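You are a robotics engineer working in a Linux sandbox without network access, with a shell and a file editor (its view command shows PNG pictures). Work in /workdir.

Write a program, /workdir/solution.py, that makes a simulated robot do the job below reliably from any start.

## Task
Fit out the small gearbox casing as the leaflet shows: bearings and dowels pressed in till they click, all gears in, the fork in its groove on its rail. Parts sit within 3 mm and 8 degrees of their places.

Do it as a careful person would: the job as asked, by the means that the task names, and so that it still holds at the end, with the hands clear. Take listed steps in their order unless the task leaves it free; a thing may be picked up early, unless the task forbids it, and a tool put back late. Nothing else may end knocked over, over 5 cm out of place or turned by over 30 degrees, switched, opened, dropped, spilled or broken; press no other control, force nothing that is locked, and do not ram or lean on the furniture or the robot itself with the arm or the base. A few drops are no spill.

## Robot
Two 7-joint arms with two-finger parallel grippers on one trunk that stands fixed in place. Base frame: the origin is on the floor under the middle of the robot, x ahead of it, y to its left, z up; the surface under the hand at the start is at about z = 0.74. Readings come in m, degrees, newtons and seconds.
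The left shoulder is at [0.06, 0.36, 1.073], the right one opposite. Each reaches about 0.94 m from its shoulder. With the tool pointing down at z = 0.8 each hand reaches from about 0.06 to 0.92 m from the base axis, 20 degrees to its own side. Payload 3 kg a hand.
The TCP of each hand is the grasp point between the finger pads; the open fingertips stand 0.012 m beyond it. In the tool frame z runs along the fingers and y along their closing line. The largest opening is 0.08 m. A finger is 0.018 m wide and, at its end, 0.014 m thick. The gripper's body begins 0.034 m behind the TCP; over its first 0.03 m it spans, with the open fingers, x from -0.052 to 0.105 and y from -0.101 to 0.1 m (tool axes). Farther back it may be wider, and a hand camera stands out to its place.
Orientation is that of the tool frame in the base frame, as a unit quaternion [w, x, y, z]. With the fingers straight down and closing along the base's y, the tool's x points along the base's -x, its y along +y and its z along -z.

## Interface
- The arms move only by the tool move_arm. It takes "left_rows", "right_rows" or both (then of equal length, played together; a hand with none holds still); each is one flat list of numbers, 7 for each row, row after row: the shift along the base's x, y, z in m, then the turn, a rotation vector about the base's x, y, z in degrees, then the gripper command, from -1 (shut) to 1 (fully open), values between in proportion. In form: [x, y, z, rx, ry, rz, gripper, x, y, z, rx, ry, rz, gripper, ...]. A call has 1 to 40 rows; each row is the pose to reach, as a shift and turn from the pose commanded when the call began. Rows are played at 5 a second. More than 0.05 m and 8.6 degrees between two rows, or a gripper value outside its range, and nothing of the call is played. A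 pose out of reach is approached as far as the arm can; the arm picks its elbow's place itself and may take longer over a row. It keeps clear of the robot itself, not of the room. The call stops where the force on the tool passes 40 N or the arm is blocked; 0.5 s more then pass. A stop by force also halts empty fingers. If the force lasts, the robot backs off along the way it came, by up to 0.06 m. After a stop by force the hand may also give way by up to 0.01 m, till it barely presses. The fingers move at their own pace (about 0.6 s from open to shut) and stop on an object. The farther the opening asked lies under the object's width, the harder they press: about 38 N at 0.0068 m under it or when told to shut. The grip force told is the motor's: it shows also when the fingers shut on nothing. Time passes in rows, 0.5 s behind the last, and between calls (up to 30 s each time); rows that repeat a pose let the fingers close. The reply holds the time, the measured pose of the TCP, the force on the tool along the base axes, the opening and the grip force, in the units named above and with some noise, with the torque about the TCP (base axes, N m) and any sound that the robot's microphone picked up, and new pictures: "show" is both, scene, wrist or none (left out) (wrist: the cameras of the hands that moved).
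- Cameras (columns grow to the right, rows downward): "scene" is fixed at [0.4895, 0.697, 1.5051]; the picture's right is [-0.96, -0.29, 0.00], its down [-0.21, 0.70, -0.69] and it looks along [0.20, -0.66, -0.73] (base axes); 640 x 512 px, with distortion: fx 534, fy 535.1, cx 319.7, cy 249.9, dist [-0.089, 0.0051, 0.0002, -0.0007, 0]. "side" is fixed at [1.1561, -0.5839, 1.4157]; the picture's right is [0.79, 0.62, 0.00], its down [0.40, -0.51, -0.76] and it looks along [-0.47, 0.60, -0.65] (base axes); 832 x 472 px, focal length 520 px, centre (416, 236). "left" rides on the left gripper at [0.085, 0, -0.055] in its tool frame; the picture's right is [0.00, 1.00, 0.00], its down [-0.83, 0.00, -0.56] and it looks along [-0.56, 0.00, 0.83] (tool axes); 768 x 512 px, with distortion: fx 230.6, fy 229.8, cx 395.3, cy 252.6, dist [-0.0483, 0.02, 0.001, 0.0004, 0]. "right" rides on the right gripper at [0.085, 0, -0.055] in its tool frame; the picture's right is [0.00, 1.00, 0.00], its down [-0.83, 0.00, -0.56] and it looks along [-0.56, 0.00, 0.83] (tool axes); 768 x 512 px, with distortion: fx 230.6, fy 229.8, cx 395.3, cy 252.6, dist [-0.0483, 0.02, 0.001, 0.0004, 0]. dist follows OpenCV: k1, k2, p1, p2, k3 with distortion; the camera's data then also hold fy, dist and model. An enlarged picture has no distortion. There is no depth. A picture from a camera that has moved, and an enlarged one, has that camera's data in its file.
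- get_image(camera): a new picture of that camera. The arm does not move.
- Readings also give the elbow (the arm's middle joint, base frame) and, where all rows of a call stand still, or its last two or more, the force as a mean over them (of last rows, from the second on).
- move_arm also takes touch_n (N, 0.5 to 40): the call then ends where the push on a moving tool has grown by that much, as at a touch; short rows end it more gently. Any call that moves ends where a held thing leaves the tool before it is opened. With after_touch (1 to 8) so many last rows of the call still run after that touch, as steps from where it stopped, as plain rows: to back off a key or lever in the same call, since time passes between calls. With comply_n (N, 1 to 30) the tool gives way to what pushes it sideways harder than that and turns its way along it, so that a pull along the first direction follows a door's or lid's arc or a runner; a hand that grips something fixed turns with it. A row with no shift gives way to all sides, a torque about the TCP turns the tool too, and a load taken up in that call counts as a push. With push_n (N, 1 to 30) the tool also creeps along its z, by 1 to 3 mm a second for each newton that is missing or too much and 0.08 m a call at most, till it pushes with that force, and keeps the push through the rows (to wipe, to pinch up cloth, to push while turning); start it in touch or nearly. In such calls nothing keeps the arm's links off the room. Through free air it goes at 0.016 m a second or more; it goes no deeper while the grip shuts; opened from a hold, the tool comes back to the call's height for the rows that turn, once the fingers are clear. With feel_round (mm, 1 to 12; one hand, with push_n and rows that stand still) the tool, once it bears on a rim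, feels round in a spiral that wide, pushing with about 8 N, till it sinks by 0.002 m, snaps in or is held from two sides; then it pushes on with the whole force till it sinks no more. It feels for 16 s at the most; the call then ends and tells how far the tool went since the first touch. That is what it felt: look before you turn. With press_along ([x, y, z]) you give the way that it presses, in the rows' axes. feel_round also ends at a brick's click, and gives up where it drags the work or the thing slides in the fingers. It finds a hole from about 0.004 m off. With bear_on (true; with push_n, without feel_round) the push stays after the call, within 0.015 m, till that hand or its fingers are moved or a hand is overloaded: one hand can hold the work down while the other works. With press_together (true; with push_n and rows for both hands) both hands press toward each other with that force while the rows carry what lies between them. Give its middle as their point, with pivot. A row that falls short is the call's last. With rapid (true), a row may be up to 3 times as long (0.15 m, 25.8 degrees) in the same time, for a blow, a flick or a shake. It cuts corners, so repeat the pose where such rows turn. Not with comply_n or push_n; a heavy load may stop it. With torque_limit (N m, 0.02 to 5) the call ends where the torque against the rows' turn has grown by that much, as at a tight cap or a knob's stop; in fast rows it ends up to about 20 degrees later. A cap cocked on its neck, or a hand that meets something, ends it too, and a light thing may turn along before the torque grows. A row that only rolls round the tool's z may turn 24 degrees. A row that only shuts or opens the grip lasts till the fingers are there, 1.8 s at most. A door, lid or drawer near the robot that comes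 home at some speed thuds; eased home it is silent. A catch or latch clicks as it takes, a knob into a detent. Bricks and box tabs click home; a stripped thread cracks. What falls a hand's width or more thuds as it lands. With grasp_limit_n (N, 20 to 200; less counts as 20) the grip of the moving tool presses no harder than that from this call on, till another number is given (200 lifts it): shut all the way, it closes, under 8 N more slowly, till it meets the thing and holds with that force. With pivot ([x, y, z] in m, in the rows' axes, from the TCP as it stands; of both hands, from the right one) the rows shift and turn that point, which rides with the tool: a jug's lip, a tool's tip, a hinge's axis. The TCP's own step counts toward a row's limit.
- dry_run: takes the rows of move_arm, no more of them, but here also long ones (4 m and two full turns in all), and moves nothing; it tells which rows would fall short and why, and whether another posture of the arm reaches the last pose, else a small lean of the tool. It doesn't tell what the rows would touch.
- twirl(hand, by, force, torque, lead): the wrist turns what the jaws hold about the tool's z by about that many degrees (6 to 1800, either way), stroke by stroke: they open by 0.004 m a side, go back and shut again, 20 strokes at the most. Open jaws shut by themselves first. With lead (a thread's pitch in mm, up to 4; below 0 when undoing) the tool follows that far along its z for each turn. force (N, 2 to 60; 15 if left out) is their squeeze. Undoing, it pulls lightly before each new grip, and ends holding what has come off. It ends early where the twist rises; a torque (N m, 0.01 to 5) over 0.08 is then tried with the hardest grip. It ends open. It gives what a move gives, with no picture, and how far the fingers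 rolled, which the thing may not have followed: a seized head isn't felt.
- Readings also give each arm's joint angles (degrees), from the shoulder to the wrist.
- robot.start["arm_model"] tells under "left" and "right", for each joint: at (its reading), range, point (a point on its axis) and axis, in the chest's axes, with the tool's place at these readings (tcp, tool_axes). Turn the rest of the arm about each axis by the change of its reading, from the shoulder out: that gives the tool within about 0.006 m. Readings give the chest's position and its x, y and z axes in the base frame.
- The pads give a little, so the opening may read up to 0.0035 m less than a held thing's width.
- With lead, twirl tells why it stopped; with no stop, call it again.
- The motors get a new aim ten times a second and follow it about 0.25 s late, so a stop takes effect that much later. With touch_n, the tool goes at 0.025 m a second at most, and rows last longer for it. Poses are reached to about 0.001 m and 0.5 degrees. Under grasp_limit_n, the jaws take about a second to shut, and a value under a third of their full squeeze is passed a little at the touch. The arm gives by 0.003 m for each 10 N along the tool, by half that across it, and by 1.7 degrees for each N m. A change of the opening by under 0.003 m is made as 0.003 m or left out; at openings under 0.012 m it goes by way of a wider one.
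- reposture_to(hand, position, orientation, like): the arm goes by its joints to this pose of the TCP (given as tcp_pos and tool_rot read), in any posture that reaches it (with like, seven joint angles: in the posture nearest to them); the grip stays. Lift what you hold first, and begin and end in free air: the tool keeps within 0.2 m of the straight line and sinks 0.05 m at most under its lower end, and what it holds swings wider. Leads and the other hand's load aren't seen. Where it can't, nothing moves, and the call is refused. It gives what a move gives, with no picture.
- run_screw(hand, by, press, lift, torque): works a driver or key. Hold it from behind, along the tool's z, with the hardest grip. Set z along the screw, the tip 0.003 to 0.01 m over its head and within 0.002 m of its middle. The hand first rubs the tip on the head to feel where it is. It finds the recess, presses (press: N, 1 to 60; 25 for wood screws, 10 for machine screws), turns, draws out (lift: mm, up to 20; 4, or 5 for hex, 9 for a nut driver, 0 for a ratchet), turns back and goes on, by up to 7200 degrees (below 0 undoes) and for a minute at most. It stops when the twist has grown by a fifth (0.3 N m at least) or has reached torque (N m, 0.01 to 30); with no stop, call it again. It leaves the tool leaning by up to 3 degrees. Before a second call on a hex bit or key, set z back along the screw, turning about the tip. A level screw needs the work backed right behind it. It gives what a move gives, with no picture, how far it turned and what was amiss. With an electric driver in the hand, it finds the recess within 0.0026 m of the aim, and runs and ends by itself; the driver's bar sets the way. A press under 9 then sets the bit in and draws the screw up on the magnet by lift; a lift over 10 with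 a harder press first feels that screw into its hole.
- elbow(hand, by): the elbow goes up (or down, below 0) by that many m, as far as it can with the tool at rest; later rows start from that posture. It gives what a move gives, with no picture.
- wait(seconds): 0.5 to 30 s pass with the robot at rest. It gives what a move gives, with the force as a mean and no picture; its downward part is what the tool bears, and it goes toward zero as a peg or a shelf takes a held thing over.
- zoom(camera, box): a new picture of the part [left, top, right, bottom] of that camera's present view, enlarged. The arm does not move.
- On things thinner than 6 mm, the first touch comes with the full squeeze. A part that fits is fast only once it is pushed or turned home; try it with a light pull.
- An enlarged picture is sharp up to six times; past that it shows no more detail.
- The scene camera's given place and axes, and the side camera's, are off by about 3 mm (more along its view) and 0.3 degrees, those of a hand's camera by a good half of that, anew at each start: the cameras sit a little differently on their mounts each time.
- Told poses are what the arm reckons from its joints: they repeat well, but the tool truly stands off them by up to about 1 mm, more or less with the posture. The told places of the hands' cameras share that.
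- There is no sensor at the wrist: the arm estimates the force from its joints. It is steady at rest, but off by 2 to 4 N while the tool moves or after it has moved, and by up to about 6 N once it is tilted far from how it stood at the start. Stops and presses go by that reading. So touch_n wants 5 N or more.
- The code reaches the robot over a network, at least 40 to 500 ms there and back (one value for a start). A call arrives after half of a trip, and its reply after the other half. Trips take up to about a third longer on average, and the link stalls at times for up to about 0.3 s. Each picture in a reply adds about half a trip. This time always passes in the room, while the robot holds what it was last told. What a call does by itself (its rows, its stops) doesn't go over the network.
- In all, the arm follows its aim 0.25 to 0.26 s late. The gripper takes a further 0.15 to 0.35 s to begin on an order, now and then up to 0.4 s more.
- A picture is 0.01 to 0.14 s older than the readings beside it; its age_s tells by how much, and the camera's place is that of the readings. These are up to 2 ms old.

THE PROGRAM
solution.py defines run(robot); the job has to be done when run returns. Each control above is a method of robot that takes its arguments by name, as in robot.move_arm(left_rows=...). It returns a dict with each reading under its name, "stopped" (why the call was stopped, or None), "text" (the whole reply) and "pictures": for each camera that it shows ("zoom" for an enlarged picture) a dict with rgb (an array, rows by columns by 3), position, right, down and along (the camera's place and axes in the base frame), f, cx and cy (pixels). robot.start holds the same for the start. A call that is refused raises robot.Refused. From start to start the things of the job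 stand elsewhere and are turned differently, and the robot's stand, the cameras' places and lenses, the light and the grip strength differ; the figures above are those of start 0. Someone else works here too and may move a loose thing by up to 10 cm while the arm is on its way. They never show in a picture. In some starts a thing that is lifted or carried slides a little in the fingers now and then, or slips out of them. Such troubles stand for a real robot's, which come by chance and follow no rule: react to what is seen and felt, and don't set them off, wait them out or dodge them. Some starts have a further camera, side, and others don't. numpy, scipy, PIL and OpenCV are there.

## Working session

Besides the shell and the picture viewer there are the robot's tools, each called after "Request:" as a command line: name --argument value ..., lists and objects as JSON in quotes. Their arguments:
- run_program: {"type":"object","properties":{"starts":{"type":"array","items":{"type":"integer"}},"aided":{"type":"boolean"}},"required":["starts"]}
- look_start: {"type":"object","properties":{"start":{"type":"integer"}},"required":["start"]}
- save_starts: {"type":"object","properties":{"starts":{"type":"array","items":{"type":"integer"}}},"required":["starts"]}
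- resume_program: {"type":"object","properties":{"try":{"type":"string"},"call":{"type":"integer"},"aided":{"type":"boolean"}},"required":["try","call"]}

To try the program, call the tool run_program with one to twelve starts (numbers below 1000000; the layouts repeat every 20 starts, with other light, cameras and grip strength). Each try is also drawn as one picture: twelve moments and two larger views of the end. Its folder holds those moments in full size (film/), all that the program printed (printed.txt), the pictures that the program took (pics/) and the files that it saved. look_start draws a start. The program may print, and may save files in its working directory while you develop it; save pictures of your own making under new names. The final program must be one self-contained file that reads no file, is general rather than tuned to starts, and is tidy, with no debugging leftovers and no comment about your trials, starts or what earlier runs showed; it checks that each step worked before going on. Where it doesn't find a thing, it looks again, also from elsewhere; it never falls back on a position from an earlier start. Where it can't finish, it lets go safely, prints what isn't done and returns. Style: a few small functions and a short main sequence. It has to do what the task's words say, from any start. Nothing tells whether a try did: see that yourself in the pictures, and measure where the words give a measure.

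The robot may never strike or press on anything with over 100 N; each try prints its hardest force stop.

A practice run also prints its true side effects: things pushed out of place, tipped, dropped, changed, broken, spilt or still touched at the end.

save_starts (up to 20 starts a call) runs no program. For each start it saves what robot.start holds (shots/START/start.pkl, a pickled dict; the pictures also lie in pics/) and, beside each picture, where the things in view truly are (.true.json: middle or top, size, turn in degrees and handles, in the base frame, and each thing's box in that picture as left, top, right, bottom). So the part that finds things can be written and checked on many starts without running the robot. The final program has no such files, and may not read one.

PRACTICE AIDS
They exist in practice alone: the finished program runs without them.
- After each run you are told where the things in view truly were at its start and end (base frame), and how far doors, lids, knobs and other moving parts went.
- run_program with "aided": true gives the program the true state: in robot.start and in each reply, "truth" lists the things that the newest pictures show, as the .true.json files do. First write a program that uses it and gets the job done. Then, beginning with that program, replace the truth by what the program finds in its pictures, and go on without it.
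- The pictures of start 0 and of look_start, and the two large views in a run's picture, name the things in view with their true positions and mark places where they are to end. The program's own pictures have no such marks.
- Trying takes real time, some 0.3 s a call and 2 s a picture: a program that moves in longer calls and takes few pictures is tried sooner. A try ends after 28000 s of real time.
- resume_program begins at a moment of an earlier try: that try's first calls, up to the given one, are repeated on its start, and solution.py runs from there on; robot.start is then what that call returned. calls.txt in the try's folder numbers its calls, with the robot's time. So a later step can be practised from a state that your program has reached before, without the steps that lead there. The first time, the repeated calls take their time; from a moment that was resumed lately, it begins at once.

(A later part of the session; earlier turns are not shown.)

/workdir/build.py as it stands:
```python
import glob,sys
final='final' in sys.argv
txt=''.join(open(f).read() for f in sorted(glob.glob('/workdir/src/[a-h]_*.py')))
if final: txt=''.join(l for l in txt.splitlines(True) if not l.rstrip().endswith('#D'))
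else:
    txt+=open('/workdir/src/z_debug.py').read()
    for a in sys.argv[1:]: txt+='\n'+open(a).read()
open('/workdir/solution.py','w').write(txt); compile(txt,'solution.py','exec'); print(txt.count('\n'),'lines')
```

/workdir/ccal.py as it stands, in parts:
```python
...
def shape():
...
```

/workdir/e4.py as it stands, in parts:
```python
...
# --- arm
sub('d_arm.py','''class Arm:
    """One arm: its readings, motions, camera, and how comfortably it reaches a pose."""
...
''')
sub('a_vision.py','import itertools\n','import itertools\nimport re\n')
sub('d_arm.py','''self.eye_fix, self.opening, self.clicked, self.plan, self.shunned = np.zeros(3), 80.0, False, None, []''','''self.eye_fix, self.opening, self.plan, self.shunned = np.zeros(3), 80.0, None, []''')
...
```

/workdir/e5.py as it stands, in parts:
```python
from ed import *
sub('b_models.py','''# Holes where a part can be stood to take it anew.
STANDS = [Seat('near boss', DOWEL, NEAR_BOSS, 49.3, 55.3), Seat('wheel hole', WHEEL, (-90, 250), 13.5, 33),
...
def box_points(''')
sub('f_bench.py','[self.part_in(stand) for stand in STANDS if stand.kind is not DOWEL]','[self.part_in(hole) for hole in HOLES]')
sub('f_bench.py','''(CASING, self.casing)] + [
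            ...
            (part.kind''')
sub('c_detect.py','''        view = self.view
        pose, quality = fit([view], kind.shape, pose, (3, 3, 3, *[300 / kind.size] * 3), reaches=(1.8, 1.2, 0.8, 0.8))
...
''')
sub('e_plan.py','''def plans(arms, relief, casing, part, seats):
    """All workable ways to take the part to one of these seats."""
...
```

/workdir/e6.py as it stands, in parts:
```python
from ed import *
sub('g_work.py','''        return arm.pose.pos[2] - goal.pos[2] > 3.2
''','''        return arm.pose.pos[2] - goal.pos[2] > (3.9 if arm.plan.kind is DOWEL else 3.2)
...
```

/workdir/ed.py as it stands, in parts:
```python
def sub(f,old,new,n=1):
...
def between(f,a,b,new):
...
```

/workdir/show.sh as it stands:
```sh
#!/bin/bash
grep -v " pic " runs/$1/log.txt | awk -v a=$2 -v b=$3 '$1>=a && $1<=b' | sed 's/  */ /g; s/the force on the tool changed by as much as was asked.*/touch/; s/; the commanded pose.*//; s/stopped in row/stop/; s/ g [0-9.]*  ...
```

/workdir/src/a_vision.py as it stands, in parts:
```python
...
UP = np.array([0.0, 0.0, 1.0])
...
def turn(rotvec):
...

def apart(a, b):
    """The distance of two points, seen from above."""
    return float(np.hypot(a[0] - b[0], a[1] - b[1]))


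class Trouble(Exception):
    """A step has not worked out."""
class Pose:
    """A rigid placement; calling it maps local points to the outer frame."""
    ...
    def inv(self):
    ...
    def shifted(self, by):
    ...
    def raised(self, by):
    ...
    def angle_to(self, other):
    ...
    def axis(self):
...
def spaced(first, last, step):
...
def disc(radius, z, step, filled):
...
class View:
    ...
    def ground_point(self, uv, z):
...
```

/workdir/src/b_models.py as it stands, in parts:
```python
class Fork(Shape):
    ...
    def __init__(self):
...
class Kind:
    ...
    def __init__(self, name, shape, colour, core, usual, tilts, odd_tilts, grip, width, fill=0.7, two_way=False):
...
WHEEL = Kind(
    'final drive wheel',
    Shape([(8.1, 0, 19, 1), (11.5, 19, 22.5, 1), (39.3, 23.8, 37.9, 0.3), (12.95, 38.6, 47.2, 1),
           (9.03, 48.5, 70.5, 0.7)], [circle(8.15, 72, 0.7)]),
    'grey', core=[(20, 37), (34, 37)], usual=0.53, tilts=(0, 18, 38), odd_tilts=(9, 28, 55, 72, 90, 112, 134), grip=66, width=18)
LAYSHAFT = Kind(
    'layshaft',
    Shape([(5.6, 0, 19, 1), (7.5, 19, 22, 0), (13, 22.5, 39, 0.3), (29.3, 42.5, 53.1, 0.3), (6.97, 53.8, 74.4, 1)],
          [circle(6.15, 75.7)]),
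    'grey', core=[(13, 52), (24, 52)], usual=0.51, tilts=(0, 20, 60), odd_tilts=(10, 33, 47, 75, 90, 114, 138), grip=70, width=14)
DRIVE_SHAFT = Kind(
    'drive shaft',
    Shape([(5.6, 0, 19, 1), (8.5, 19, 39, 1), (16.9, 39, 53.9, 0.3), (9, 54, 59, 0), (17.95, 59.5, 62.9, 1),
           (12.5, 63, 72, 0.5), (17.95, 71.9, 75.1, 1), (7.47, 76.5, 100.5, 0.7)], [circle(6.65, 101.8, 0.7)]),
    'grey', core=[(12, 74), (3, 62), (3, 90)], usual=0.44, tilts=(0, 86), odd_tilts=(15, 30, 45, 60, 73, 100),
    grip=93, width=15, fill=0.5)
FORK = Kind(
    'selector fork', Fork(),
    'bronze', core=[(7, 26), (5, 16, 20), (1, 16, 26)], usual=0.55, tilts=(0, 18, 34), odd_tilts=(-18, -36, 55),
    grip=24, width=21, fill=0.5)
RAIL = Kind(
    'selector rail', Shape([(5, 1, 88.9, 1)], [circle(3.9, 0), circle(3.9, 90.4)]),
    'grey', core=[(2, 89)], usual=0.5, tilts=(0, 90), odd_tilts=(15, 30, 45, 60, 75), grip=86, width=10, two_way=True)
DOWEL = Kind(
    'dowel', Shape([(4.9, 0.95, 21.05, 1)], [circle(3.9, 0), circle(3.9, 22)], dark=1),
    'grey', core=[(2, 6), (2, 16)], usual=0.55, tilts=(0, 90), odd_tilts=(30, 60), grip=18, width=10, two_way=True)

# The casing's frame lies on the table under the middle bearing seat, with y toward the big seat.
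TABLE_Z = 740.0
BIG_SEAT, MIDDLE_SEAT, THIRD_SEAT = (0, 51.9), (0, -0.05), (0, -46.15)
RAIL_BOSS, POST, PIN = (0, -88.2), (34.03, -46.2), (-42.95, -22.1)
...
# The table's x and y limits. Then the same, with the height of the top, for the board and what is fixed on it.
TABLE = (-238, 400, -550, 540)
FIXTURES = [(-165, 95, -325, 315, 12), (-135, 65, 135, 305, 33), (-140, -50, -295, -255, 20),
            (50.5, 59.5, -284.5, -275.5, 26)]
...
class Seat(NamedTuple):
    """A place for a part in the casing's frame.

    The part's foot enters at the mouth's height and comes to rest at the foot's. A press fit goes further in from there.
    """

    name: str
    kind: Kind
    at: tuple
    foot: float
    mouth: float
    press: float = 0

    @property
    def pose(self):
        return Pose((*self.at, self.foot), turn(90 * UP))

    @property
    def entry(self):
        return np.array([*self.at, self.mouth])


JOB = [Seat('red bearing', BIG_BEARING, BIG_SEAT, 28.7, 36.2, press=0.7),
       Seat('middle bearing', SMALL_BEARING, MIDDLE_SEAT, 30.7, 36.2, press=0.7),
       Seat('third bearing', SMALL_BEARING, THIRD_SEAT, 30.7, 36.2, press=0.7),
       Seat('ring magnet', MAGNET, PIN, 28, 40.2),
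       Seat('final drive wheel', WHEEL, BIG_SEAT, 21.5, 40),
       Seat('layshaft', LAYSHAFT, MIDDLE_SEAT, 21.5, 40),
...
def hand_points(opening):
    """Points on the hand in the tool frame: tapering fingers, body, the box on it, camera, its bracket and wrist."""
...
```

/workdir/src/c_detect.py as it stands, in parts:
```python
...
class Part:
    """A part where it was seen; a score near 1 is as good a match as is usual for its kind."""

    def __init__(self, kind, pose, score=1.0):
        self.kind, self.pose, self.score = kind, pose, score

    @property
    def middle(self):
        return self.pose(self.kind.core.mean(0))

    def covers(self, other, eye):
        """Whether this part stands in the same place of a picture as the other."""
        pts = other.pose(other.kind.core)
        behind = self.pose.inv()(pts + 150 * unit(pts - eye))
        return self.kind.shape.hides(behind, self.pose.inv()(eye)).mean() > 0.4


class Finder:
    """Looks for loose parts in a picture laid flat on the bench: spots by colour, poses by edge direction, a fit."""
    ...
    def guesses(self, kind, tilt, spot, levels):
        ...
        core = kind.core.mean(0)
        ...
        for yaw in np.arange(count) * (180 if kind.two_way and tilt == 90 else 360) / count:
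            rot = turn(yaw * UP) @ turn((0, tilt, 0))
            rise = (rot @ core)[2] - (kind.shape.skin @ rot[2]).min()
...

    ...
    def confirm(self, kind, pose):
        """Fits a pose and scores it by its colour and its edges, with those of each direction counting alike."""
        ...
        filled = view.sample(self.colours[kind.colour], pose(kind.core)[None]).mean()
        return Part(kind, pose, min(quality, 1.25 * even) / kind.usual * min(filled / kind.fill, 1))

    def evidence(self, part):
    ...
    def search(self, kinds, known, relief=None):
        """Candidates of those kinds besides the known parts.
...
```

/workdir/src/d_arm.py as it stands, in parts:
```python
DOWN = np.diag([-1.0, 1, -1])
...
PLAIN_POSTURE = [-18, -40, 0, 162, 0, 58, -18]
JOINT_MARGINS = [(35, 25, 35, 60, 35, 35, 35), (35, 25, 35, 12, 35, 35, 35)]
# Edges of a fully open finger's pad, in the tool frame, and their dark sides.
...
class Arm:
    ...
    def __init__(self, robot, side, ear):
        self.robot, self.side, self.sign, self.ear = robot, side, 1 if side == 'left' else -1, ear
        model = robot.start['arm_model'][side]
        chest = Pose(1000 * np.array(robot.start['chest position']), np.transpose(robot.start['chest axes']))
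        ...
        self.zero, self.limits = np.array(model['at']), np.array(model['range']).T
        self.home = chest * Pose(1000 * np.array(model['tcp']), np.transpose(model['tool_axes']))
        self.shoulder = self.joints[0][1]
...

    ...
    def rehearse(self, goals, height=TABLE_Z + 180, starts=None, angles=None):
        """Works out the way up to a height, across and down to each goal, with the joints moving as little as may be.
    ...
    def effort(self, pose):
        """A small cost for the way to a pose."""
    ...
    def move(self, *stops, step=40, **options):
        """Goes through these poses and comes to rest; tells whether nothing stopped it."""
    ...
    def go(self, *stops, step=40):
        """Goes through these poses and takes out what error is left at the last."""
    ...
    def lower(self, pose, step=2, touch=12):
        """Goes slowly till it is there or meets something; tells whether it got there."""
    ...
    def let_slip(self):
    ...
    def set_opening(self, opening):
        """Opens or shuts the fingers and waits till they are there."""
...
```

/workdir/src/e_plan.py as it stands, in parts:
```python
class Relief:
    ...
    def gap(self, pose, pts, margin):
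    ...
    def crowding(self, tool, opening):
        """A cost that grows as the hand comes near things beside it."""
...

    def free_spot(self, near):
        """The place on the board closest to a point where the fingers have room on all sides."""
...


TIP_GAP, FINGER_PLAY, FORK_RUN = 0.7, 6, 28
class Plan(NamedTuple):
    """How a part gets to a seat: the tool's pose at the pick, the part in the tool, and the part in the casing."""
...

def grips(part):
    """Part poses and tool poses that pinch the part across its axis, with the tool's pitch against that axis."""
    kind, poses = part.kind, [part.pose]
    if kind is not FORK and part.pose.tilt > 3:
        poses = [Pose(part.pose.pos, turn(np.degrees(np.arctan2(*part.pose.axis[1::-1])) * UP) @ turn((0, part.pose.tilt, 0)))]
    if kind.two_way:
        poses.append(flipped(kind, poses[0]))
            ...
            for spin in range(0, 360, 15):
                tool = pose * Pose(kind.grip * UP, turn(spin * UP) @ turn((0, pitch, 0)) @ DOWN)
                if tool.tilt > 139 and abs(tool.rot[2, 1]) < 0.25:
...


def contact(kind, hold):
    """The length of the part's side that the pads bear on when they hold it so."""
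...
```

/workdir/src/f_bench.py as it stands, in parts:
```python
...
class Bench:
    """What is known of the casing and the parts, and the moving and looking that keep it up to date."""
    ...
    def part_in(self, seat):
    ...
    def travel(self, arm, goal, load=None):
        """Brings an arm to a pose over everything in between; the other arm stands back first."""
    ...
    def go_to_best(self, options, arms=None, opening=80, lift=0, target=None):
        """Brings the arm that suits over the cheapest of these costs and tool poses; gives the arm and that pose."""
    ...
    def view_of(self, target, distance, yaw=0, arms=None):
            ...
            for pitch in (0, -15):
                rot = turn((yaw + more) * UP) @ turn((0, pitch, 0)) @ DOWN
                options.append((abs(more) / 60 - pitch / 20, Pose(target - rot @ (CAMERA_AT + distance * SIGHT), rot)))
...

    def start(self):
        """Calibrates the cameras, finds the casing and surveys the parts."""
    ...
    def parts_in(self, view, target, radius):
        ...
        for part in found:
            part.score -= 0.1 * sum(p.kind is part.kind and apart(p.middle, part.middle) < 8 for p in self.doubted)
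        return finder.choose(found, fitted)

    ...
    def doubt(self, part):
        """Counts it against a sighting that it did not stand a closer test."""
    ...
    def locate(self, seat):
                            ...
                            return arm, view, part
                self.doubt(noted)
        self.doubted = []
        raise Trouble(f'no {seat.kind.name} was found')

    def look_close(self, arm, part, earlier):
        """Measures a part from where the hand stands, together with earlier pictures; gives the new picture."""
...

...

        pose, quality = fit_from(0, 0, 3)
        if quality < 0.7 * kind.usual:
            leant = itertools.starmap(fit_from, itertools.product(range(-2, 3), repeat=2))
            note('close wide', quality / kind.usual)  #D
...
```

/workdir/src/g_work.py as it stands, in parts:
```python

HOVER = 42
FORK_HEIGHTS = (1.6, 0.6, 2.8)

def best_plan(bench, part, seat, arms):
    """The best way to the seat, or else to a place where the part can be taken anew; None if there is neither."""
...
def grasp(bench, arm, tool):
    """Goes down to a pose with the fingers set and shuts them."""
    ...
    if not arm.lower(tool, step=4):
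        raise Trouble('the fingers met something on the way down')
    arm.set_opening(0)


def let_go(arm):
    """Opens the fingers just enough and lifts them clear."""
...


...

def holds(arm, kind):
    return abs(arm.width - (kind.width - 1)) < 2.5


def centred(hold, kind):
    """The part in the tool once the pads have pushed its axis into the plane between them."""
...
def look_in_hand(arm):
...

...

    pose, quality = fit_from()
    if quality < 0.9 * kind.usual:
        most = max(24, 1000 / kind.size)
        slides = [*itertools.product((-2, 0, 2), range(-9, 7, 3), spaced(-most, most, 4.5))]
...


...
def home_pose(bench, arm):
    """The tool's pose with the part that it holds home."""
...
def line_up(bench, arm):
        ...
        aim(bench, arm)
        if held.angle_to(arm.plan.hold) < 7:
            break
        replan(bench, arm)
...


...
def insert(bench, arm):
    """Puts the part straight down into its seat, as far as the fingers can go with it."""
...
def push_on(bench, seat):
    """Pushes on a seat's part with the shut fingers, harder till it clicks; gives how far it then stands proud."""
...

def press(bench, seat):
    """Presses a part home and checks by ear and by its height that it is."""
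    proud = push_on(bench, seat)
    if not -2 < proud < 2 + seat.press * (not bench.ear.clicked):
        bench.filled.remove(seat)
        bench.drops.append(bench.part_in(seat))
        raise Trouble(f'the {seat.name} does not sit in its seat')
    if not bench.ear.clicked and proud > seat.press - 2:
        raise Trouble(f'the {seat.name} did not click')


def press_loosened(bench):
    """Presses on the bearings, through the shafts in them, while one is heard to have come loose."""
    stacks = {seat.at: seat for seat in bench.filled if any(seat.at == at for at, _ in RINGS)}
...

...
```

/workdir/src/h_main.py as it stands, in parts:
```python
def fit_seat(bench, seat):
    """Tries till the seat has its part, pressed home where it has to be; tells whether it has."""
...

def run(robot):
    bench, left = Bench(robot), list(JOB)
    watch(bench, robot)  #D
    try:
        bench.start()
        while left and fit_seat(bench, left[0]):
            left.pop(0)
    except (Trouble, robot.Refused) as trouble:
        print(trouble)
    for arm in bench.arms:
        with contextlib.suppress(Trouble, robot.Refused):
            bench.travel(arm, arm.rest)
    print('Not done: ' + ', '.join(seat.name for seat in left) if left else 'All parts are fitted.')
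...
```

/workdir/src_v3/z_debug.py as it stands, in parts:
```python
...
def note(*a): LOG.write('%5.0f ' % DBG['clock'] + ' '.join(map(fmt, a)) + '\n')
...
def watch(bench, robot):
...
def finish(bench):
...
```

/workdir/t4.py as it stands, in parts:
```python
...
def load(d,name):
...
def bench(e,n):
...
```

View /workdir/m1.png

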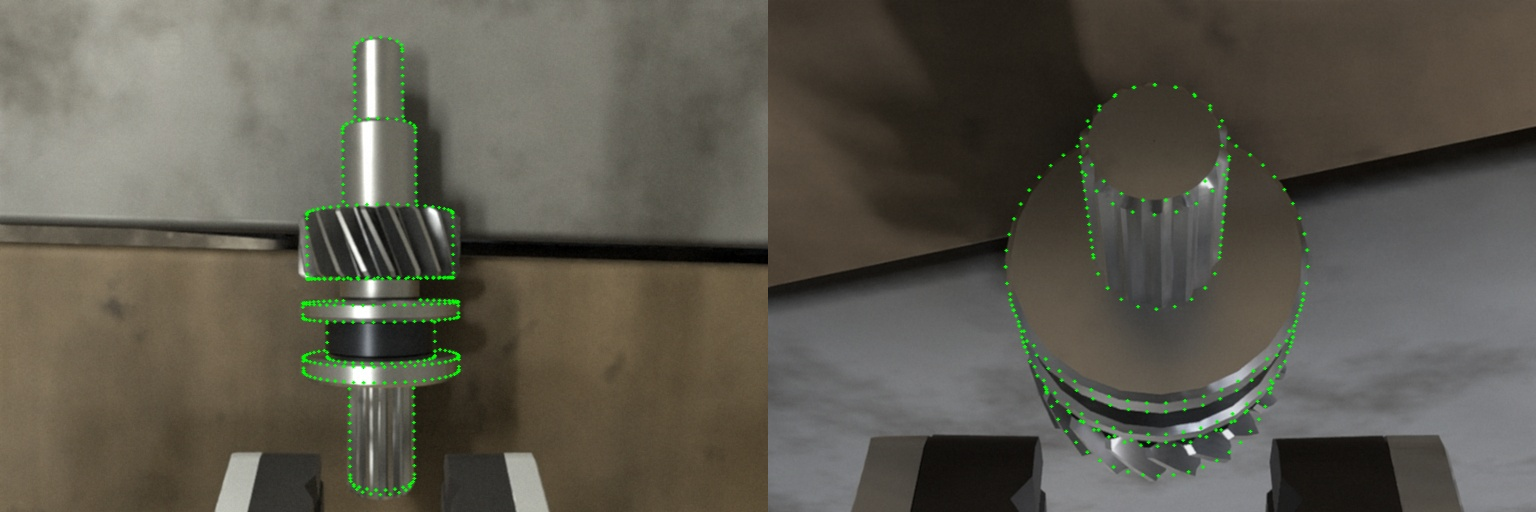

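```bash
cd /workdir; nproc; python - <<'E'
import json,glob,collections,numpy as np
R=collections.defaultdict(list)
for s in range(20):
    T={}
    for f in glob.glob(f'/workdir/shots/{s}/pics/*.true.json'):
        t=json.load(open(f)); t=t if isinstance(t,list) else t.get('things',t)
        for x in t: T[(x['name'],tuple(x.get('centre',x.get('top',[0,0,0]))))]=x
    c=[x for x in T.values() if x['name'].startswith('casing p')][0]['centre']; c=np.array(c)*1000+(35,5,0)
    for (n,p),x in T.items(): R[n].append([*(np.array(p)*1000-c)[:2],p[2]*1000,*np.array(x.get('size',[0,0,0]))*1000])
for n,v in R.items():
    v=np.array(v); print('%-38s n%2d x %5.0f..%5.0f y %5.0f..%5.0f z %.0f..%.0f size %s'%(n[:38],len(v),v[:,0].min(),v[:,0].max(),v[:,1].min(),v[:,1].max(),v[:,2].min(),v[:,2].max(),v[0,3:].round()))
E
```

```text
2
ring magnet                            n20 x  -144..  -25 y  -187..   84 z 757..757 size [22. 22. 10.]
final drive wheel                      n20 x  -156..   32 y   250..  370 z 772..789 size [77. 77. 71.]
two-gear layshaft                      n20 x  -144..   75 y   -13..  178 z 789..791 size [57. 57. 75.]
reverse gear                           n20 x  -145..   71 y  -213..   67 z 758..758 size [33. 33. 12.]
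grooved drive shaft                    n20 x  -154..   96 y   245..  536 z 757..804 size [ 36.  35. 101.]
bronze selector fork                   n20 x   -77..   66 y  -378.. -248 z 751..765 size [61. 40. 28.]
selector rail                          n20 x   -95..  -95 y   160..  160 z 797..797 size [10. 10. 90.]
red-sealed bearing                     n20 x  -133..   59 y  -213..   65 z 758..758 size [40. 40. 12.]
small sealed bearing                   n40 x  -144..   59 y  -215..  108 z 757..757 size [32. 32. 10.]
locating dowel                         n40 x  -126..   77 y  -427.. -230 z 745..763 size [10. 10. 22.]
casing parts board                     n20 x   -35..  -35 y    -5..   -5 z 756..756 size [640. 260.  33.]
small gearbox casing                   n20 x    -2..   -2 y    -4..   -4 z 785..785 size [243. 161.  66.]
gearbox leaflet                        n 8 x   254..  308 y  -119..   -3 z 873..873 size [420. 193. 265.]
```

```bash
cd /workdir; export OMP_NUM_THREADS=1 OPENBLAS_NUM_THREADS=1; cat > t7.py <<'E'
from t4 import *
from t5 import loadall
import collections
TN=S.TRUE_NAME
def centre(p): return p.pose([20,0,14] if p.kind is FORK else [0,0,p.kind.shape.height/2])
res=[]
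for d in sys.argv[1:]:
    D=pickle.load(open(d+'/data.pkl','rb'))
    names=[k for k in D if 'seen' in k]
    for name in names[:6]+names[14:60:9]:
        v,e=load(d,name); 
        n=sum(1 for t in e['truth'] if 0) 
        b=bench(e,0); mid=v.ground_point((384,256),760)
        f=Finder(v,b.casing,mid,200)
        kinds={s.kind for s in JOB} if int(name[1:4])<9 else {DRIVE_SHAFT,RAIL,DOWEL,FORK}
        for p in f.search(kinds,[]):
            if p.score<0.5: continue
            p2=f.confirm(p.kind,p.pose); p3=f.confirm(p.kind,p2.pose)
            T=[t for t in e['truth'] if t['name']==TN[p.kind.name]]
            ok=[any(np.linalg.norm(np.array(t['centre'])*1000-centre(q))<10 for t in T) for q in (p,p2,p3)]
            near=any(np.linalg.norm(np.array(t['centre'])*1000-centre(p))<45 for t in e['truth'])
            res.append((p.kind.name,ok[0],near,p.score,p2.score,p3.score,ok[2]))
pickle.dump(res,open('t7.pkl','wb'))
for k in sorted({r[0] for r in res}):
    for ok in (1,0):
        a=np.array([r[3:6] for r in res if r[0]==k and r[1]==ok])
        if len(a): print('%-18s %s n%3d'%(k,'T' if ok else 'F',len(a)),'p10/50/90',' | '.join(' '.join('%.2f'%x for x in np.percentile(a[:,i],(10,50,90))) for i in range(3)))
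E
time python t7.py runs/021_start84 runs/021_start95 runs/021_start93 runs/020_start54 2>&1 | tail -30
```

```text
dowel              T n 27 p10/50/90 0.75 1.01 1.15 | 0.75 1.02 1.15 | 0.72 1.02 1.15
dowel              F n125 p10/50/90 0.51 0.59 0.71 | 0.49 0.58 0.72 | 0.45 0.57 0.72
drive shaft        T n 17 p10/50/90 0.59 0.71 1.03 | 0.61 0.72 1.04 | 0.63 0.82 1.04
drive shaft        F n 97 p10/50/90 0.52 0.56 0.68 | 0.51 0.58 0.70 | 0.51 0.59 0.70
final drive wheel  T n 17 p10/50/90 0.58 0.92 1.05 | 0.61 0.93 1.05 | 0.63 0.93 1.05
final drive wheel  F n 57 p10/50/90 0.52 0.58 0.76 | 0.53 0.61 0.83 | 0.55 0.63 0.90
layshaft           T n  3 p10/50/90 0.95 1.04 1.05 | 0.95 1.04 1.04 | 0.95 1.03 1.04
layshaft           F n163 p10/50/90 0.54 0.62 0.75 | 0.55 0.62 0.78 | 0.55 0.64 0.79
red bearing        T n 51 p10/50/90 0.61 0.82 1.00 | 0.65 0.85 0.99 | 0.65 0.85 1.00
red bearing        F n 14 p10/50/90 0.54 0.58 0.63 | 0.55 0.62 0.70 | 0.55 0.64 0.74
reverse gear       T n 28 p10/50/90 0.72 0.92 1.04 | 0.78 0.92 1.06 | 0.82 0.92 1.05
reverse gear       F n 74 p10/50/90 0.51 0.57 0.63 | 0.51 0.57 0.63 | 0.51 0.57 0.64
ring magnet        T n 20 p10/50/90 0.76 0.87 1.03 | 0.83 0.87 1.04 | 0.85 0.98 1.05
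ring magnet        F n125 p10/50/90 0.53 0.63 0.72 | 0.53 0.64 0.74 | 0.54 0.64 0.74
selector fork      T n 16 p10/50/90 0.83 0.97 1.09 | 0.90 1.04 1.10 | 0.90 1.01 1.10
selector fork      F n 10 p10/50/90 0.52 0.55 0.65 | 0.52 0.54 0.73 | 0.45 0.53 0.77
selector rail      T n  4 p10/50/90 0.95 1.03 1.16 | 0.96 1.03 1.16 | 0.97 1.04 1.17
selector rail      F n166 p10/50/90 0.52 0.60 0.74 | 0.52 0.61 0.76 | 0.53 0.61 0.76
small bearing      T n101 p10/50/90 0.74 0.87 0.99 | 0.76 0.91 1.02 | 0.81 0.92 1.04
small bearing      F n 61 p10/50/90 0.51 0.53 0.58 | 0.49 0.54 0.59 | 0.48 0.54 0.58
real	3m19.465s
user	3m18.147s
sys	0m1.276s
```

```bash
cd /workdir; cp -r src src_v4; cat ed.py; python - <<'E'
from ed import *
# reach
sub('d_arm.py',"JOINT_MARGINS = [(35, 25, 35, 60, 35, 35, 35), (35, 25, 35, 12, 35, 35, 35)]","JOINT_MARGINS = [(35, 25, 35, 42, 35, 35, 35), (35, 25, 35, 12, 35, 35, 35)]\nSTRETCHED_ELBOW = 24")
sub('d_arm.py',"        self.home = chest * Pose(","        self.limits[0, 3] = STRETCHED_ELBOW\n        self.home = chest * Pose(")
sub('b_models.py',"TABLE = (-238, 400, -550, 540)","TABLE = (-238, 400, -580, 590)")
# sightings
sub('c_detect.py','''    def __init__(self, kind, pose, score=1.0):
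        self.kind, self.pose, self.score = kind, pose, score
''','''    def __init__(self, kind, pose, score=1.0, eye=np.zeros(3)):
        self.kind, self.pose, self.score, self.eye = kind, pose, score, eye
''')
sub('c_detect.py','''    """A part where it was seen; a score near 1 is as good a match as is usual for its kind."""''','''    """A part where it was seen from an eye point; a score near 1 is as good a match as is usual for its kind."""''')
sub('c_detect.py','''    def covers(self, other, eye):''','''    def same_as(self, other):
        return self.kind is other.kind and np.linalg.norm(self.middle - other.middle) < 8

    def covers(self, other, eye):''')
sub('c_detect.py',"min(filled / kind.fill, 1))\n","min(filled / kind.fill, 1), view.eye)\n")
sub('f_bench.py','''            part.score -= 0.1 * sum(p.kind is part.kind and apart(p.middle, part.middle) < 8 for p in self.doubted)
''','''            borne_out = any(part.same_as(old) and np.linalg.norm(old.eye - view.eye) > 50 for old in self.loose)
            part.score += 0.1 * (borne_out - sum(map(part.same_as, self.doubted)))
''')
sub('f_bench.py','''                self.doubt(noted)
        self.doubted = []''','''                self.doubt(noted)
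                self.drops = self.drops or [noted]
            self.drops = self.drops or [self.part_in(seat)]
        self.doubted = []''')
sub('f_bench.py',"        if quality < 0.7 * kind.usual:\n            leant","        if quality < 0.9 * kind.usual:\n            leant")
# canonical pose
sub('e_plan.py','''def grips(part):
    """Part poses and tool poses that pinch the part across its axis, with the tool's pitch against that axis."""
    kind, poses = part.kind, [part.pose]
    if kind is not FORK and part.pose.tilt > 3:
        poses = [Pose(part.pose.pos, turn(np.degrees(np.arctan2(*part.pose.axis[1::-1])) * UP) @ turn((0, part.pose.tilt, 0)))]
''','''def unrolled(pose):
    """The same place of a round part, with its y axis level."""
    return Pose(pose.pos, leaning(pose.heading, pose.tilt))


def grips(part):
    """Part poses and tool poses that pinch the part across its axis, with the tool's pitch against that axis."""
    kind = part.kind
    poses = [part.pose if kind is FORK or part.pose.tilt < 3 else unrolled(part.pose)]
''')
sub('e_plan.py',"tool = pose * Pose(kind.grip * UP, turn(spin * UP) @ turn((0, pitch, 0)) @ DOWN)","tool = pose * Pose(kind.grip * UP, leaning(spin, pitch) @ DOWN)")
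sub('c_detect.py',"rot = turn(yaw * UP) @ turn((0, tilt, 0))","rot = leaning(yaw, tilt)")
sub('f_bench.py',"rot = turn((yaw + more) * UP) @ turn((0, pitch, 0)) @ DOWN","rot = leaning(yaw + more, pitch) @ DOWN")
sub('a_vision.py','''def apart(a, b):''','''def leaning(heading, tilt):
    """The rotation that tilts z toward that heading."""
    return turn(heading * UP) @ turn((0, tilt, 0))


def apart(a, b):''')
sub('a_vision.py','''    @property
    def tilt(self):''','''    @property
    def heading(self):
        return float(np.degrees(np.arctan2(self.rot[1, 2], self.rot[0, 2])))

    @property
    def tilt(self):''')
between('e_plan.py','    def free_spot(self, near):','        raise Trouble','''    def free_spot(self, near, room=32):
        """The place on the board closest to a point that has that much room on all sides."""
        x0, x1, y0, y1, top = np.add(FIXTURES[0], 0.8 * room * np.array([1, -1, 1, -1, 0]))
        spots = np.array([(x, y, top) for x in spaced(x0, x1, 10) for y in spaced(y0, y1, 10)])
        for spot in sorted(self.frame.inv()(spots), key=lambda spot: np.linalg.norm(spot - near)):
            if self.gap(Pose(spot), disc(room, 0.1, 6, filled=True), 8) > 0:
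                return spot
''')
between('g_work.py','def let_go(arm):','def holds(arm, kind):','''def let_go(arm, back=0):
    """Opens the fingers just enough, draws them back that far and lifts them clear."""
    arm.plan = None
    if arm.opening == 0:
        arm.set_opening(min(round(arm.width) + FINGER_PLAY + 1, 80))
    if back:
        arm.move(arm.pose * Pose(-back * UP), step=8)
    clear = arm.pose.raised(HOVER)
    if not arm.move(clear, step=15):
        arm.move(clear, step=15)


def take(bench, arm, part, options, width):
    """Pinches a part across that width by the best of these costs and tool poses; gives the arm that holds it."""
    arm, tool = bench.go_to_best(options, [arm], width + 8, HOVER, part)
    grasp(bench, arm, tool)
    if abs(arm.width - width) > 3:
        bench.doubt(part)
        raise Trouble(f'the fingers missed the {part.kind.name}')
    bench.loose.remove(part)
    arm.plan = Plan(0, arm, part.kind, tool, tool.inv() * unrolled(part.pose), None, None)
    return arm


def lay_down(bench, arm, tilt, room):
    """Lays the part that an arm holds on the board with that tilt, where it has that much room."""
    kind, hold, relief = arm.plan.kind, arm.plan.hold, bench.relief()
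    spot, tools = relief.free_spot(arm.pose.pos, room), []
    for more in range(0, 360, 30):
        skin = kind.shape.skin @ leaning((arm.pose * hold).heading + more, tilt).T
        under = np.append((skin.min(0) + skin.max(0))[:2] / 2, skin[:, 2].min() - 0.2)
        tools.append(Pose(spot - under, leaning((arm.pose * hold).heading + more, tilt)) * hold.inv())
    costs = [relief.crowding(tool, round(arm.width) + 8) + arm.effort(tool) for tool in tools] + arm.rehearse(tools)[0]
    tool = tools[costs.argmin()]
    bench.travel(arm, tool.raised(10), hold(kind.shape.skin))
    arm.lower(tool)
    if arm.let_slip():
        raise Trouble(f'the {kind.name} has slipped')
    let_go(arm, back=25)
    bench.loose.append(Part(kind, tool * hold))


def top_grips(relief, dowel, width):
    """Costs and tool poses that pinch a lying dowel from above, across that width."""
    by_ends = width > DOWEL.width
    for flip, skew, side in itertools.product((0, 180), np.linspace(-1, 1, 9), np.linspace(-1, 1, 7)):
        rot = turn((dowel.pose.heading + 90 * by_ends + flip + 20 * skew) * UP) @ DOWN
        tool = Pose(dowel.middle + side * (6 if by_ends else 11) * rot[:, 0] + (7 + TIP_GAP) * UP, rot)
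        lift = np.clip(0.3 - relief.gap(tool, hand_points(width + 8), 1), 0, 2)
        yield skew ** 2 + side ** 2 + lift / 2, tool.raised(lift)


def pull_clear(bench, arm, dowel):
    """Takes a dowel by its sides or its ends and lays it where there is room."""
    relief, widths = bench.relief(dowel), [DOWEL.width] + [DOWEL.shape.height] * (dowel.pose.tilt > 75)
    width = min(widths, key=lambda width: min(
        cost + relief.crowding(tool, width + 8) for cost, tool in top_grips(relief, dowel, width)))
    note('pull clear by', width)  #D
    lay_down(bench, take(bench, arm, dowel, top_grips(relief, dowel, width), width), dowel.pose.tilt, 32)


def turn_over(bench, arm, shaft):
    """Takes a shaft that rests on its top by the foot, and lays it down with its top up."""
    kind, pose = shaft.kind, unrolled(shaft.pose)
    options = [(abs(pitch + 108) / 10, pose * Pose(9 * UP, turn((0, pitch, 0)) @ turn(180 * UP) @ DOWN))
               for pitch in range(-123, -100, 5)]
    note('turn over')  #D
    lay_down(bench, take(bench, arm, shaft, options, 2 * kind.shape.solids[0, 0]), (kind.tilts[-1] + 90) / 2, 44)
    bench.drops.append(bench.loose[-1])


def remedy(bench, part, plan):
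    """What has to be done first to a part that the fingers cannot take well as it lies; None if nothing."""
    if part.kind is DOWEL:
        relief = bench.relief(part)
        poor = plan is None or part.pose.tilt > 60 and (
            contact(DOWEL, plan.hold) < 7 or relief.crowding(plan.pick, DOWEL.width + FINGER_PLAY) > 1)
        return pull_clear if poor and np.linalg.norm(relief.free_spot(part.middle) - part.middle) > 12 else None
    return turn_over if plan is None and part.kind in SHAFTS and part.pose.tilt > 95 else None


def pick(bench, seat, looker, view, part):
    """Grips a part for the seat; gives the arm that holds it, or None if the part had to be moved first."""
    kind, plan = part.kind, best_plan(bench, part, seat, bench.arms)
    if step := remedy(bench, part, plan):
        tools = [(0, Pose(part.middle + (40 + kind.size / 2) * UP, turn(yaw * UP) @ DOWN)) for yaw in range(0, 360, 30)]
        arm, _ = bench.go_to_best(tools, [looker], opening=30)
        bench.look_close(arm, part, [view] if arm is looker else [])
        return step(bench, arm, part)
    views = {looker: [view]}
    for _ in range(3):
        if plan:
            arm, expected, plan.arm.opening = plan.arm, part.pose, kind.width + FINGER_PLAY
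            bench.travel(arm, plan.pick.raised(HOVER))
            views[arm] = [bench.look_close(arm, part, views.get(arm, []))]
            plan = best_plan(bench, part, seat, [arm])
            if np.linalg.norm(part.pose(kind.shape.skin) - expected(kind.shape.skin), axis=1).max() < 9:
                break
    if not plan:
        bench.doubt(part)
        raise Trouble(f'there is no room to take the {kind.name}')
    grasp(bench, arm, plan.pick)
    if not holds(arm, kind):
        bench.doubt(part)
        raise Trouble(f'the fingers missed the {kind.name}')
    bench.loose.remove(part)
    bench.ear.clicked = False
    arm.plan = plan._replace(hold=centred(arm.pose.inv() * plan.pick * plan.hold, kind))
    return arm


''')
sub('b_models.py',"\n\n# The casing's frame lies","\nSHAFTS = (WHEEL, LAYSHAFT, DRIVE_SHAFT)\n\n# The casing's frame lies")
sub('g_work.py','''        if held.angle_to(arm.plan.hold) < 7:
            break''','''        if held.angle_to(arm.plan.hold) < 7 and arm.rehearse([home_pose(bench, arm).shifted(over)])[0] < 6:
            break''')
between('g_work.py','def press(bench, seat):','def press_loosened','''def press(bench, seat):
    """Presses a part home and checks by ear and by its height that it is."""
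    proud = push_on(bench, seat)
    if not (abs(proud) < 4 if bench.ear.clicked else -2 < proud < 2 + seat.press):
        bench.filled.remove(seat)
        bench.drops.append(bench.part_in(seat))
        bench.loose.append(Part(seat.kind, bench.casing * seat.pose, 1.5))
        raise Trouble(f'the {seat.name} does not sit in its seat')
    if not bench.ear.clicked and proud > seat.press - 2:
        raise Trouble(f'the {seat.name} did not click')


''')
E
python build.py; sed -n '/def free_spot/,/^TIP/p' src/e_plan.py; grep -n "DOWEL.shape.height" src/*; python -c "
import os; os.chdir('/tmp'); import sys; sys.path.insert(0,'/workdir'); import solution as S; print(S.DOWEL.shape.height, S.DOWEL.size)"
```

```text
def sub(f,old,new,n=1):
    f='src/'+f; s=open(f).read(); assert old in s,(f,old); open(f,'w').write(s.replace(old,new) if n==0 else s.replace(old,new,n))
def between(f,a,b,new):
    f='src/'+f; s=open(f).read(); i=s.index(a); j=s.index(b,i) if b else len(s); open(f,'w').write(s[:i]+new+s[j:])
1789 lines
    def free_spot(self, near, room=32):
        """The place on the board closest to a point that has that much room on all sides."""
        x0, x1, y0, y1, top = np.add(FIXTURES[0], 0.8 * room * np.array([1, -1, 1, -1, 0]))
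        spots = np.array([(x, y, top) for x in spaced(x0, x1, 10) for y in spaced(y0, y1, 10)])
        for spot in sorted(self.frame.inv()(spots), key=lambda spot: np.linalg.norm(spot - near)):
            if self.gap(Pose(spot), disc(room, 0.1, 6, filled=True), 8) > 0:
                return spot
        raise Trouble('there is no free place on the board')


TIP_GAP, FINGER_PLAY, FORK_RUN = 0.7, 6, 28
src/g_work.py:85:    relief, widths = bench.relief(dowel), [DOWEL.width] + [DOWEL.shape.height] * (dowel.pose.tilt > 75)
21.05 20.1
```

```bash
cd /workdir; python - <<'E'
from ed import *
sub('g_work.py',"[DOWEL.width] + [DOWEL.shape.height] * (dowel.pose.tilt > 75)","[DOWEL.width] + [DOWEL_LENGTH] * (dowel.pose.tilt > 75)")
sub('g_work.py',"HOVER = 42\n","HOVER, DOWEL_LENGTH = 42, 22\n")
import pickle
m=pickle.load(open('shots/5/start.pkl','rb'))['arm_model']
open('am.py','w').write('ARM_MODEL = '+repr(m)+'\n')
open('x3.py','w').write('ARM_MODEL = '+repr(m)+'''
def run(robot):
    robot.start.setdefault('arm_model', ARM_MODEL)
    bench = Bench(robot); watch(bench, robot)
    bench.filled = JOB[:5]
    for arm in bench.arms:
        arm.opening = 80; arm.go(arm.pose.raised(60), arm.rest)
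    bench.start()
    bench.loose = [p for p in bench.loose if p.kind is not LAYSHAFT] + [Part(LAYSHAFT, bench.casing * Pose((83, 173, 12)), 0.85)]
    print(fit_seat(bench, JOB[5]))
    finish(bench)
''')
E
python build.py x3.py; sed -n 140,150p runs/021_start85/calls.txt | cut -c1-150
```

```text
1801 lines
140 251.4 s move_arm
141 251.6 s zoom
142 253.8 s zoom
143 255.2 s move_arm
144 258.3 s move_arm
145 259.6 s move_arm
146 261.1 s move_arm
147 261.4 s zoom
148 263.5 s move_arm
149 263.7 s zoom
150 268.5 s move_arm
```

Request:
resume_program --try "021_start85" --call 146 --aided true

```text
start 85: the program ran to its end; ended at 1167 s after 158 calls; force stops 0; side effects: none; picture: runs/022_start85/film.png
truly, at the start (base frame, m): ring magnet middle [0.515, -0.036, 0.757], turned -73.0 degrees; final drive wheel middle [0.535, 0.305, 0.789], turned -90.0 degrees; two-gear layshaft middle [0.7, 0.226, 0.79], turned 28.0 degrees; reverse gear middle [0.505, 0.032, 0.758], turned -23.0 degrees; grooved drive shaft middle [0.552, 0.399, 0.79], turned 93.0 degrees; bronze selector fork middle [0.605, -0.286, 0.754], turned -146.0 degrees; selector rail middle [0.53, 0.215, 0.797], turned -90.0 degrees; red-sealed bearing middle [0.493, 0.12, 0.758], turned 55.0 degrees; small sealed bearing middle [0.488, -0.141, 0.757], turned -113.0 degrees; small sealed bearing middle [0.588, -0.15, 0.757], turned -13.0 degrees; locating dowel middle [0.547, -0.187, 0.757], turned 90.0 degrees; locating dowel middle [0.609, -0.227, 0.757], turned -14.0 degrees; casing parts board middle [0.59, 0.05, 0.756], turned -90.0 degrees; small gearbox casing middle [0.623, 0.051, 0.785], turned -90.0 degrees
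truly, at the end (base frame, m): ring magnet middle [0.583, 0.033, 0.773], turned -74.0 degrees; final drive wheel middle [0.625, 0.107, 0.797], turned -90.0 degrees; two-gear layshaft middle [0.773, 0.219, 0.77], turned 133.0 degrees; reverse gear middle [0.505, 0.032, 0.758], turned -23.0 degrees; grooved drive shaft middle [0.552, 0.399, 0.79], turned 93.0 degrees; bronze selector fork middle [0.605, -0.286, 0.754], turned -147.0 degrees; selector rail middle [0.53, 0.215, 0.797], turned -90.0 degrees; red-sealed bearing middle [0.625, 0.107, 0.774], turned -50.0 degrees; small sealed bearing middle [0.625, 0.009, 0.775], turned -158.0 degrees; small sealed bearing middle [0.625, 0.055, 0.775], turned 46.0 degrees; locating dowel middle [0.547, -0.187, 0.757], turned 90.0 degrees; locating dowel middle [0.609, -0.227, 0.757], turned -14.0 degrees; small gearbox casing middle [0.623, 0.051, 0.785], turned -90.0 degrees; casing parts board middle [0.59, 0.05, 0.756], turned -90.0 degrees; gearbox leaflet middle [0.937, 0.054, 0.873], turned -78.0 degrees
layshaft: the place is out of reach
layshaft: the place is out of reach
layshaft: the place is out of reach
layshaft: the place is out of reach
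layshaft: the place is out of reach
layshaft: the layshaft is no longer where it was seen
layshaft: the layshaft is no longer where it was seen
layshaft: there is no room to take the layshaft
layshaft: the layshaft is no longer where it was seen
layshaft: the layshaft is no longer where it was seen
False
fitted 5 clock 1166.5 cpu 640 calls 155
```

```bash
cd /workdir; ./show.sh 022_start85 330 1200 200 | head -90
```

```text
 336 seen selector fork 1.08 (-22.0 -342.8 17.7) t1; dowel 1.10 (-75.8 -240.1 16.4) t85; dowel 0.76 (-13.5 -280.2 15.6) t91
 340 seen dowel 1.12 (-74.3 -240.5 17.1) t85; dowel 1.10 (-12.5 -281.4 15.3) t88
 344 seen selector rail 1.19 (-93.8 162.9 100.2) t0
 360 seen drive shaft 1.13 (-73.6 347.1 71.0) t0; selector rail 1.03 (-94.3 160.0 99.8) t1
 364 seen drive shaft 1.16 (-73.8 342.7 70.5) t1
 368 seen 
 368 ===== layshaft
 376 seen 
 378 seen layshaft 0.72 (133.9 161.9 46.4) t31; layshaft 0.66 (23.1 108.0 65.8) t32
 410 seen layshaft 0.72 (158.9 163.4 21.4) t139
 428 seen layshaft 0.87 (159.3 165.5 22.7) t138
 428 plan none
 439 close wide 0.54
 439 close layshaft 0.76 (-1.52 -1.28 -1.71) 134.22
 439 part est (772.5 218.8 770.9) tilt 133.38 low -1.24 est-true (-0.52 -0.18 0.86) true tilt 133.00
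 439 turn over
 439 !! the place is out of reach
 442 ===== layshaft
 444 seen layshaft 0.76 (158.0 164.4 20.3) t140
 444 plan none
 455 close wide 0.51
 455 close layshaft 0.79 (0.13 -0.53 1.09) 133.65
 455 part est (771.9 218.6 771.7) tilt 134.69 low -0.17 est-true (-1.08 -0.38 1.72) true tilt 133.00
 455 turn over
 455 !! the place is out of reach
 458 ===== layshaft
 460 seen layshaft 0.83 (157.3 164.4 20.5) t134; layshaft 0.66 (23.6 108.0 65.4) t33
 487 seen layshaft 0.72 (159.7 165.2 19.3) t137
 487 plan none
 499 close wide 0.70
 499 close layshaft 0.75 (-1.93 -1.34 0.62) 134.76
 499 part est (772.0 218.7 770.4) tilt 135.13 low -1.39 est-true (-1.04 -0.27 0.43) true tilt 133.00
 499 turn over
 499 !! the place is out of reach
 502 ===== layshaft
 504 seen layshaft 0.84 (156.3 164.1 21.0) t139; layshaft 0.65 (23.1 108.1 65.7) t32
 530 seen layshaft 0.79 (156.8 160.5 20.1) t137
 530 plan none
 542 close wide 0.53
 542 close layshaft 0.79 (0.82 3.55 0.14) 134.43
 542 part est (772.1 218.8 770.3) tilt 134.78 low -1.54 est-true (-0.94 -0.19 0.35) true tilt 133.00
 542 turn over
 542 !! the place is out of reach
 545 ===== layshaft
 547 seen layshaft 0.79 (157.9 164.5 19.2) t137; layshaft 0.68 (23.5 107.7 65.0) t33
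 578 seen layshaft 0.88 (158.7 163.9 19.5) t135
 599 seen layshaft 0.86 (158.6 164.9 18.8) t135
 599 plan none
 610 close wide 0.76
 610 close layshaft 0.78 (-0.72 -0.69 2.42) 133.80
 610 part est (772.1 218.9 771.1) tilt 134.59 low -0.86 est-true (-0.92 -0.09 1.06) true tilt 133.00
 610 turn over
 610 !! the place is out of reach
 613 ===== layshaft
 615 seen 
 632 seen selector rail 0.90 (-94.9 160.6 100.0) t1; layshaft 0.73 (52.0 16.1 47.6) t115; layshaft 0.73 (-32.3 -7.3 60.5) t46; layshaft 0.69 (16.5 98.9 72.9) t11
 632 plan 0.6 l pick(y-132 t1) place(y-150 t10) -> layshaft contact 16.0
 665 close wide 0.33
 665 close layshaft 0.34 (-7.2 1.24 2.69) 2.89
 665 !! the layshaft is no longer where it was seen
 668 ===== layshaft
 673 seen layshaft 0.68 (52.7 15.1 46.5) t115; layshaft 0.69 (147.1 163.3 30.4) t59; layshaft 0.67 (29.6 89.9 70.8) t21
 700 seen layshaft 0.69 (150.9 158.0 50.1) t20
 723 seen selector rail 1.05 (-95.7 160.1 99.8) t1; layshaft 0.79 (61.0 25.0 50.2) t90; layshaft 0.72 (146.6 176.0 49.8) t20
 748 seen 
 761 seen layshaft 0.82 (7.8 -59.5 40.4) t138; layshaft 0.72 (32.0 -25.5 40.7) t138
 794 seen reverse gear 0.87 (-119.0 -23.9 25.5) t0; layshaft 0.79 (-8.7 -69.4 71.3) t21; layshaft 0.76 (-13.3 6.4 40.6) t138; layshaft 0.72 (-33.3 -46.9 73.3) t3; layshaft 0.70 (21.7 -10.4 40.3) t138;
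 817 seen layshaft 0.77 (3.43 -48.8 66.9) t32; layshaft 0.68 (-34.4 -22.3 71.6) t12
 817 plan 1.5 l pick(y-61 t2) place(y-105 t30) -> layshaft contact 7.5
 834 close wide 0.31
 834 close layshaft 0.57 (1.15 2.46 -2.90) 35.39
 834 !! the layshaft is no longer where it was seen
 836 ===== layshaft
 839 seen layshaft 0.68 (148.6 163.5 29.2) t61; layshaft 0.65 (22.9 108.1 65.7) t32
 869 seen layshaft 0.67 (143.8 165.1 30.7) t59
 892 seen selector rail 0.99 (-96.0 159.8 99.2) t1; layshaft 0.73 (43.3 82.1 66.2) t33; layshaft 0.69 (61.1 26.2 51.0) t89
 917 seen layshaft 0.83 (10.2 -50.3 40.8) t137; layshaft 0.79 (149.2 163.8 30.1) t57; layshaft 0.74 (35.8 2.93 83.1) t114; layshaft 0.68 (-5.3 94.3 71.1) t9
 955 seen 
 965 seen layshaft 0.79 (5.2 -52.4 59.3) t46; layshaft 0.74 (-17.8 11.9 39.8) t139
 965 plan none
 965 !! there is no room to take the layshaft
 985 ===== layshaft
 988 seen layshaft 0.66 (30.1 89.1 69.2) t22
 1014 seen 
 1037 seen selector rail 0.99 (-96.2 159.7 99.1) t1; layshaft 0.70 (61.0 25.3 50.2) t89
 1059 seen layshaft 0.96 (-2.47 -29.0 65.9) t33; layshaft 0.76 (8.3 5.6 58.3) t46; layshaft 0.73 (32.4 -5.9 81.1) t115; layshaft 0.75 (-31.0 6.0 70.9) t23; layshaft 0.75 (-7.7 94.1 70.2) t7
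 1087 seen layshaft 0.92 (-5.00 -51.4 73.2) t9; layshaft 0.84 (-5.0 -13.7 72.7) t13; layshaft 0.79 (-40.5 -34.9 72.1) t11; layshaft 0.73 (2.26 -86.4 68.9) t18
 1087 plan 1.3 l pick(y-68 t3) place(y-105 t10) -> layshaft contact 16.0
 1110 close wide 0.30
 1110 close layshaft 0.46 (0.62 -3.95 3.61) 15.22
```

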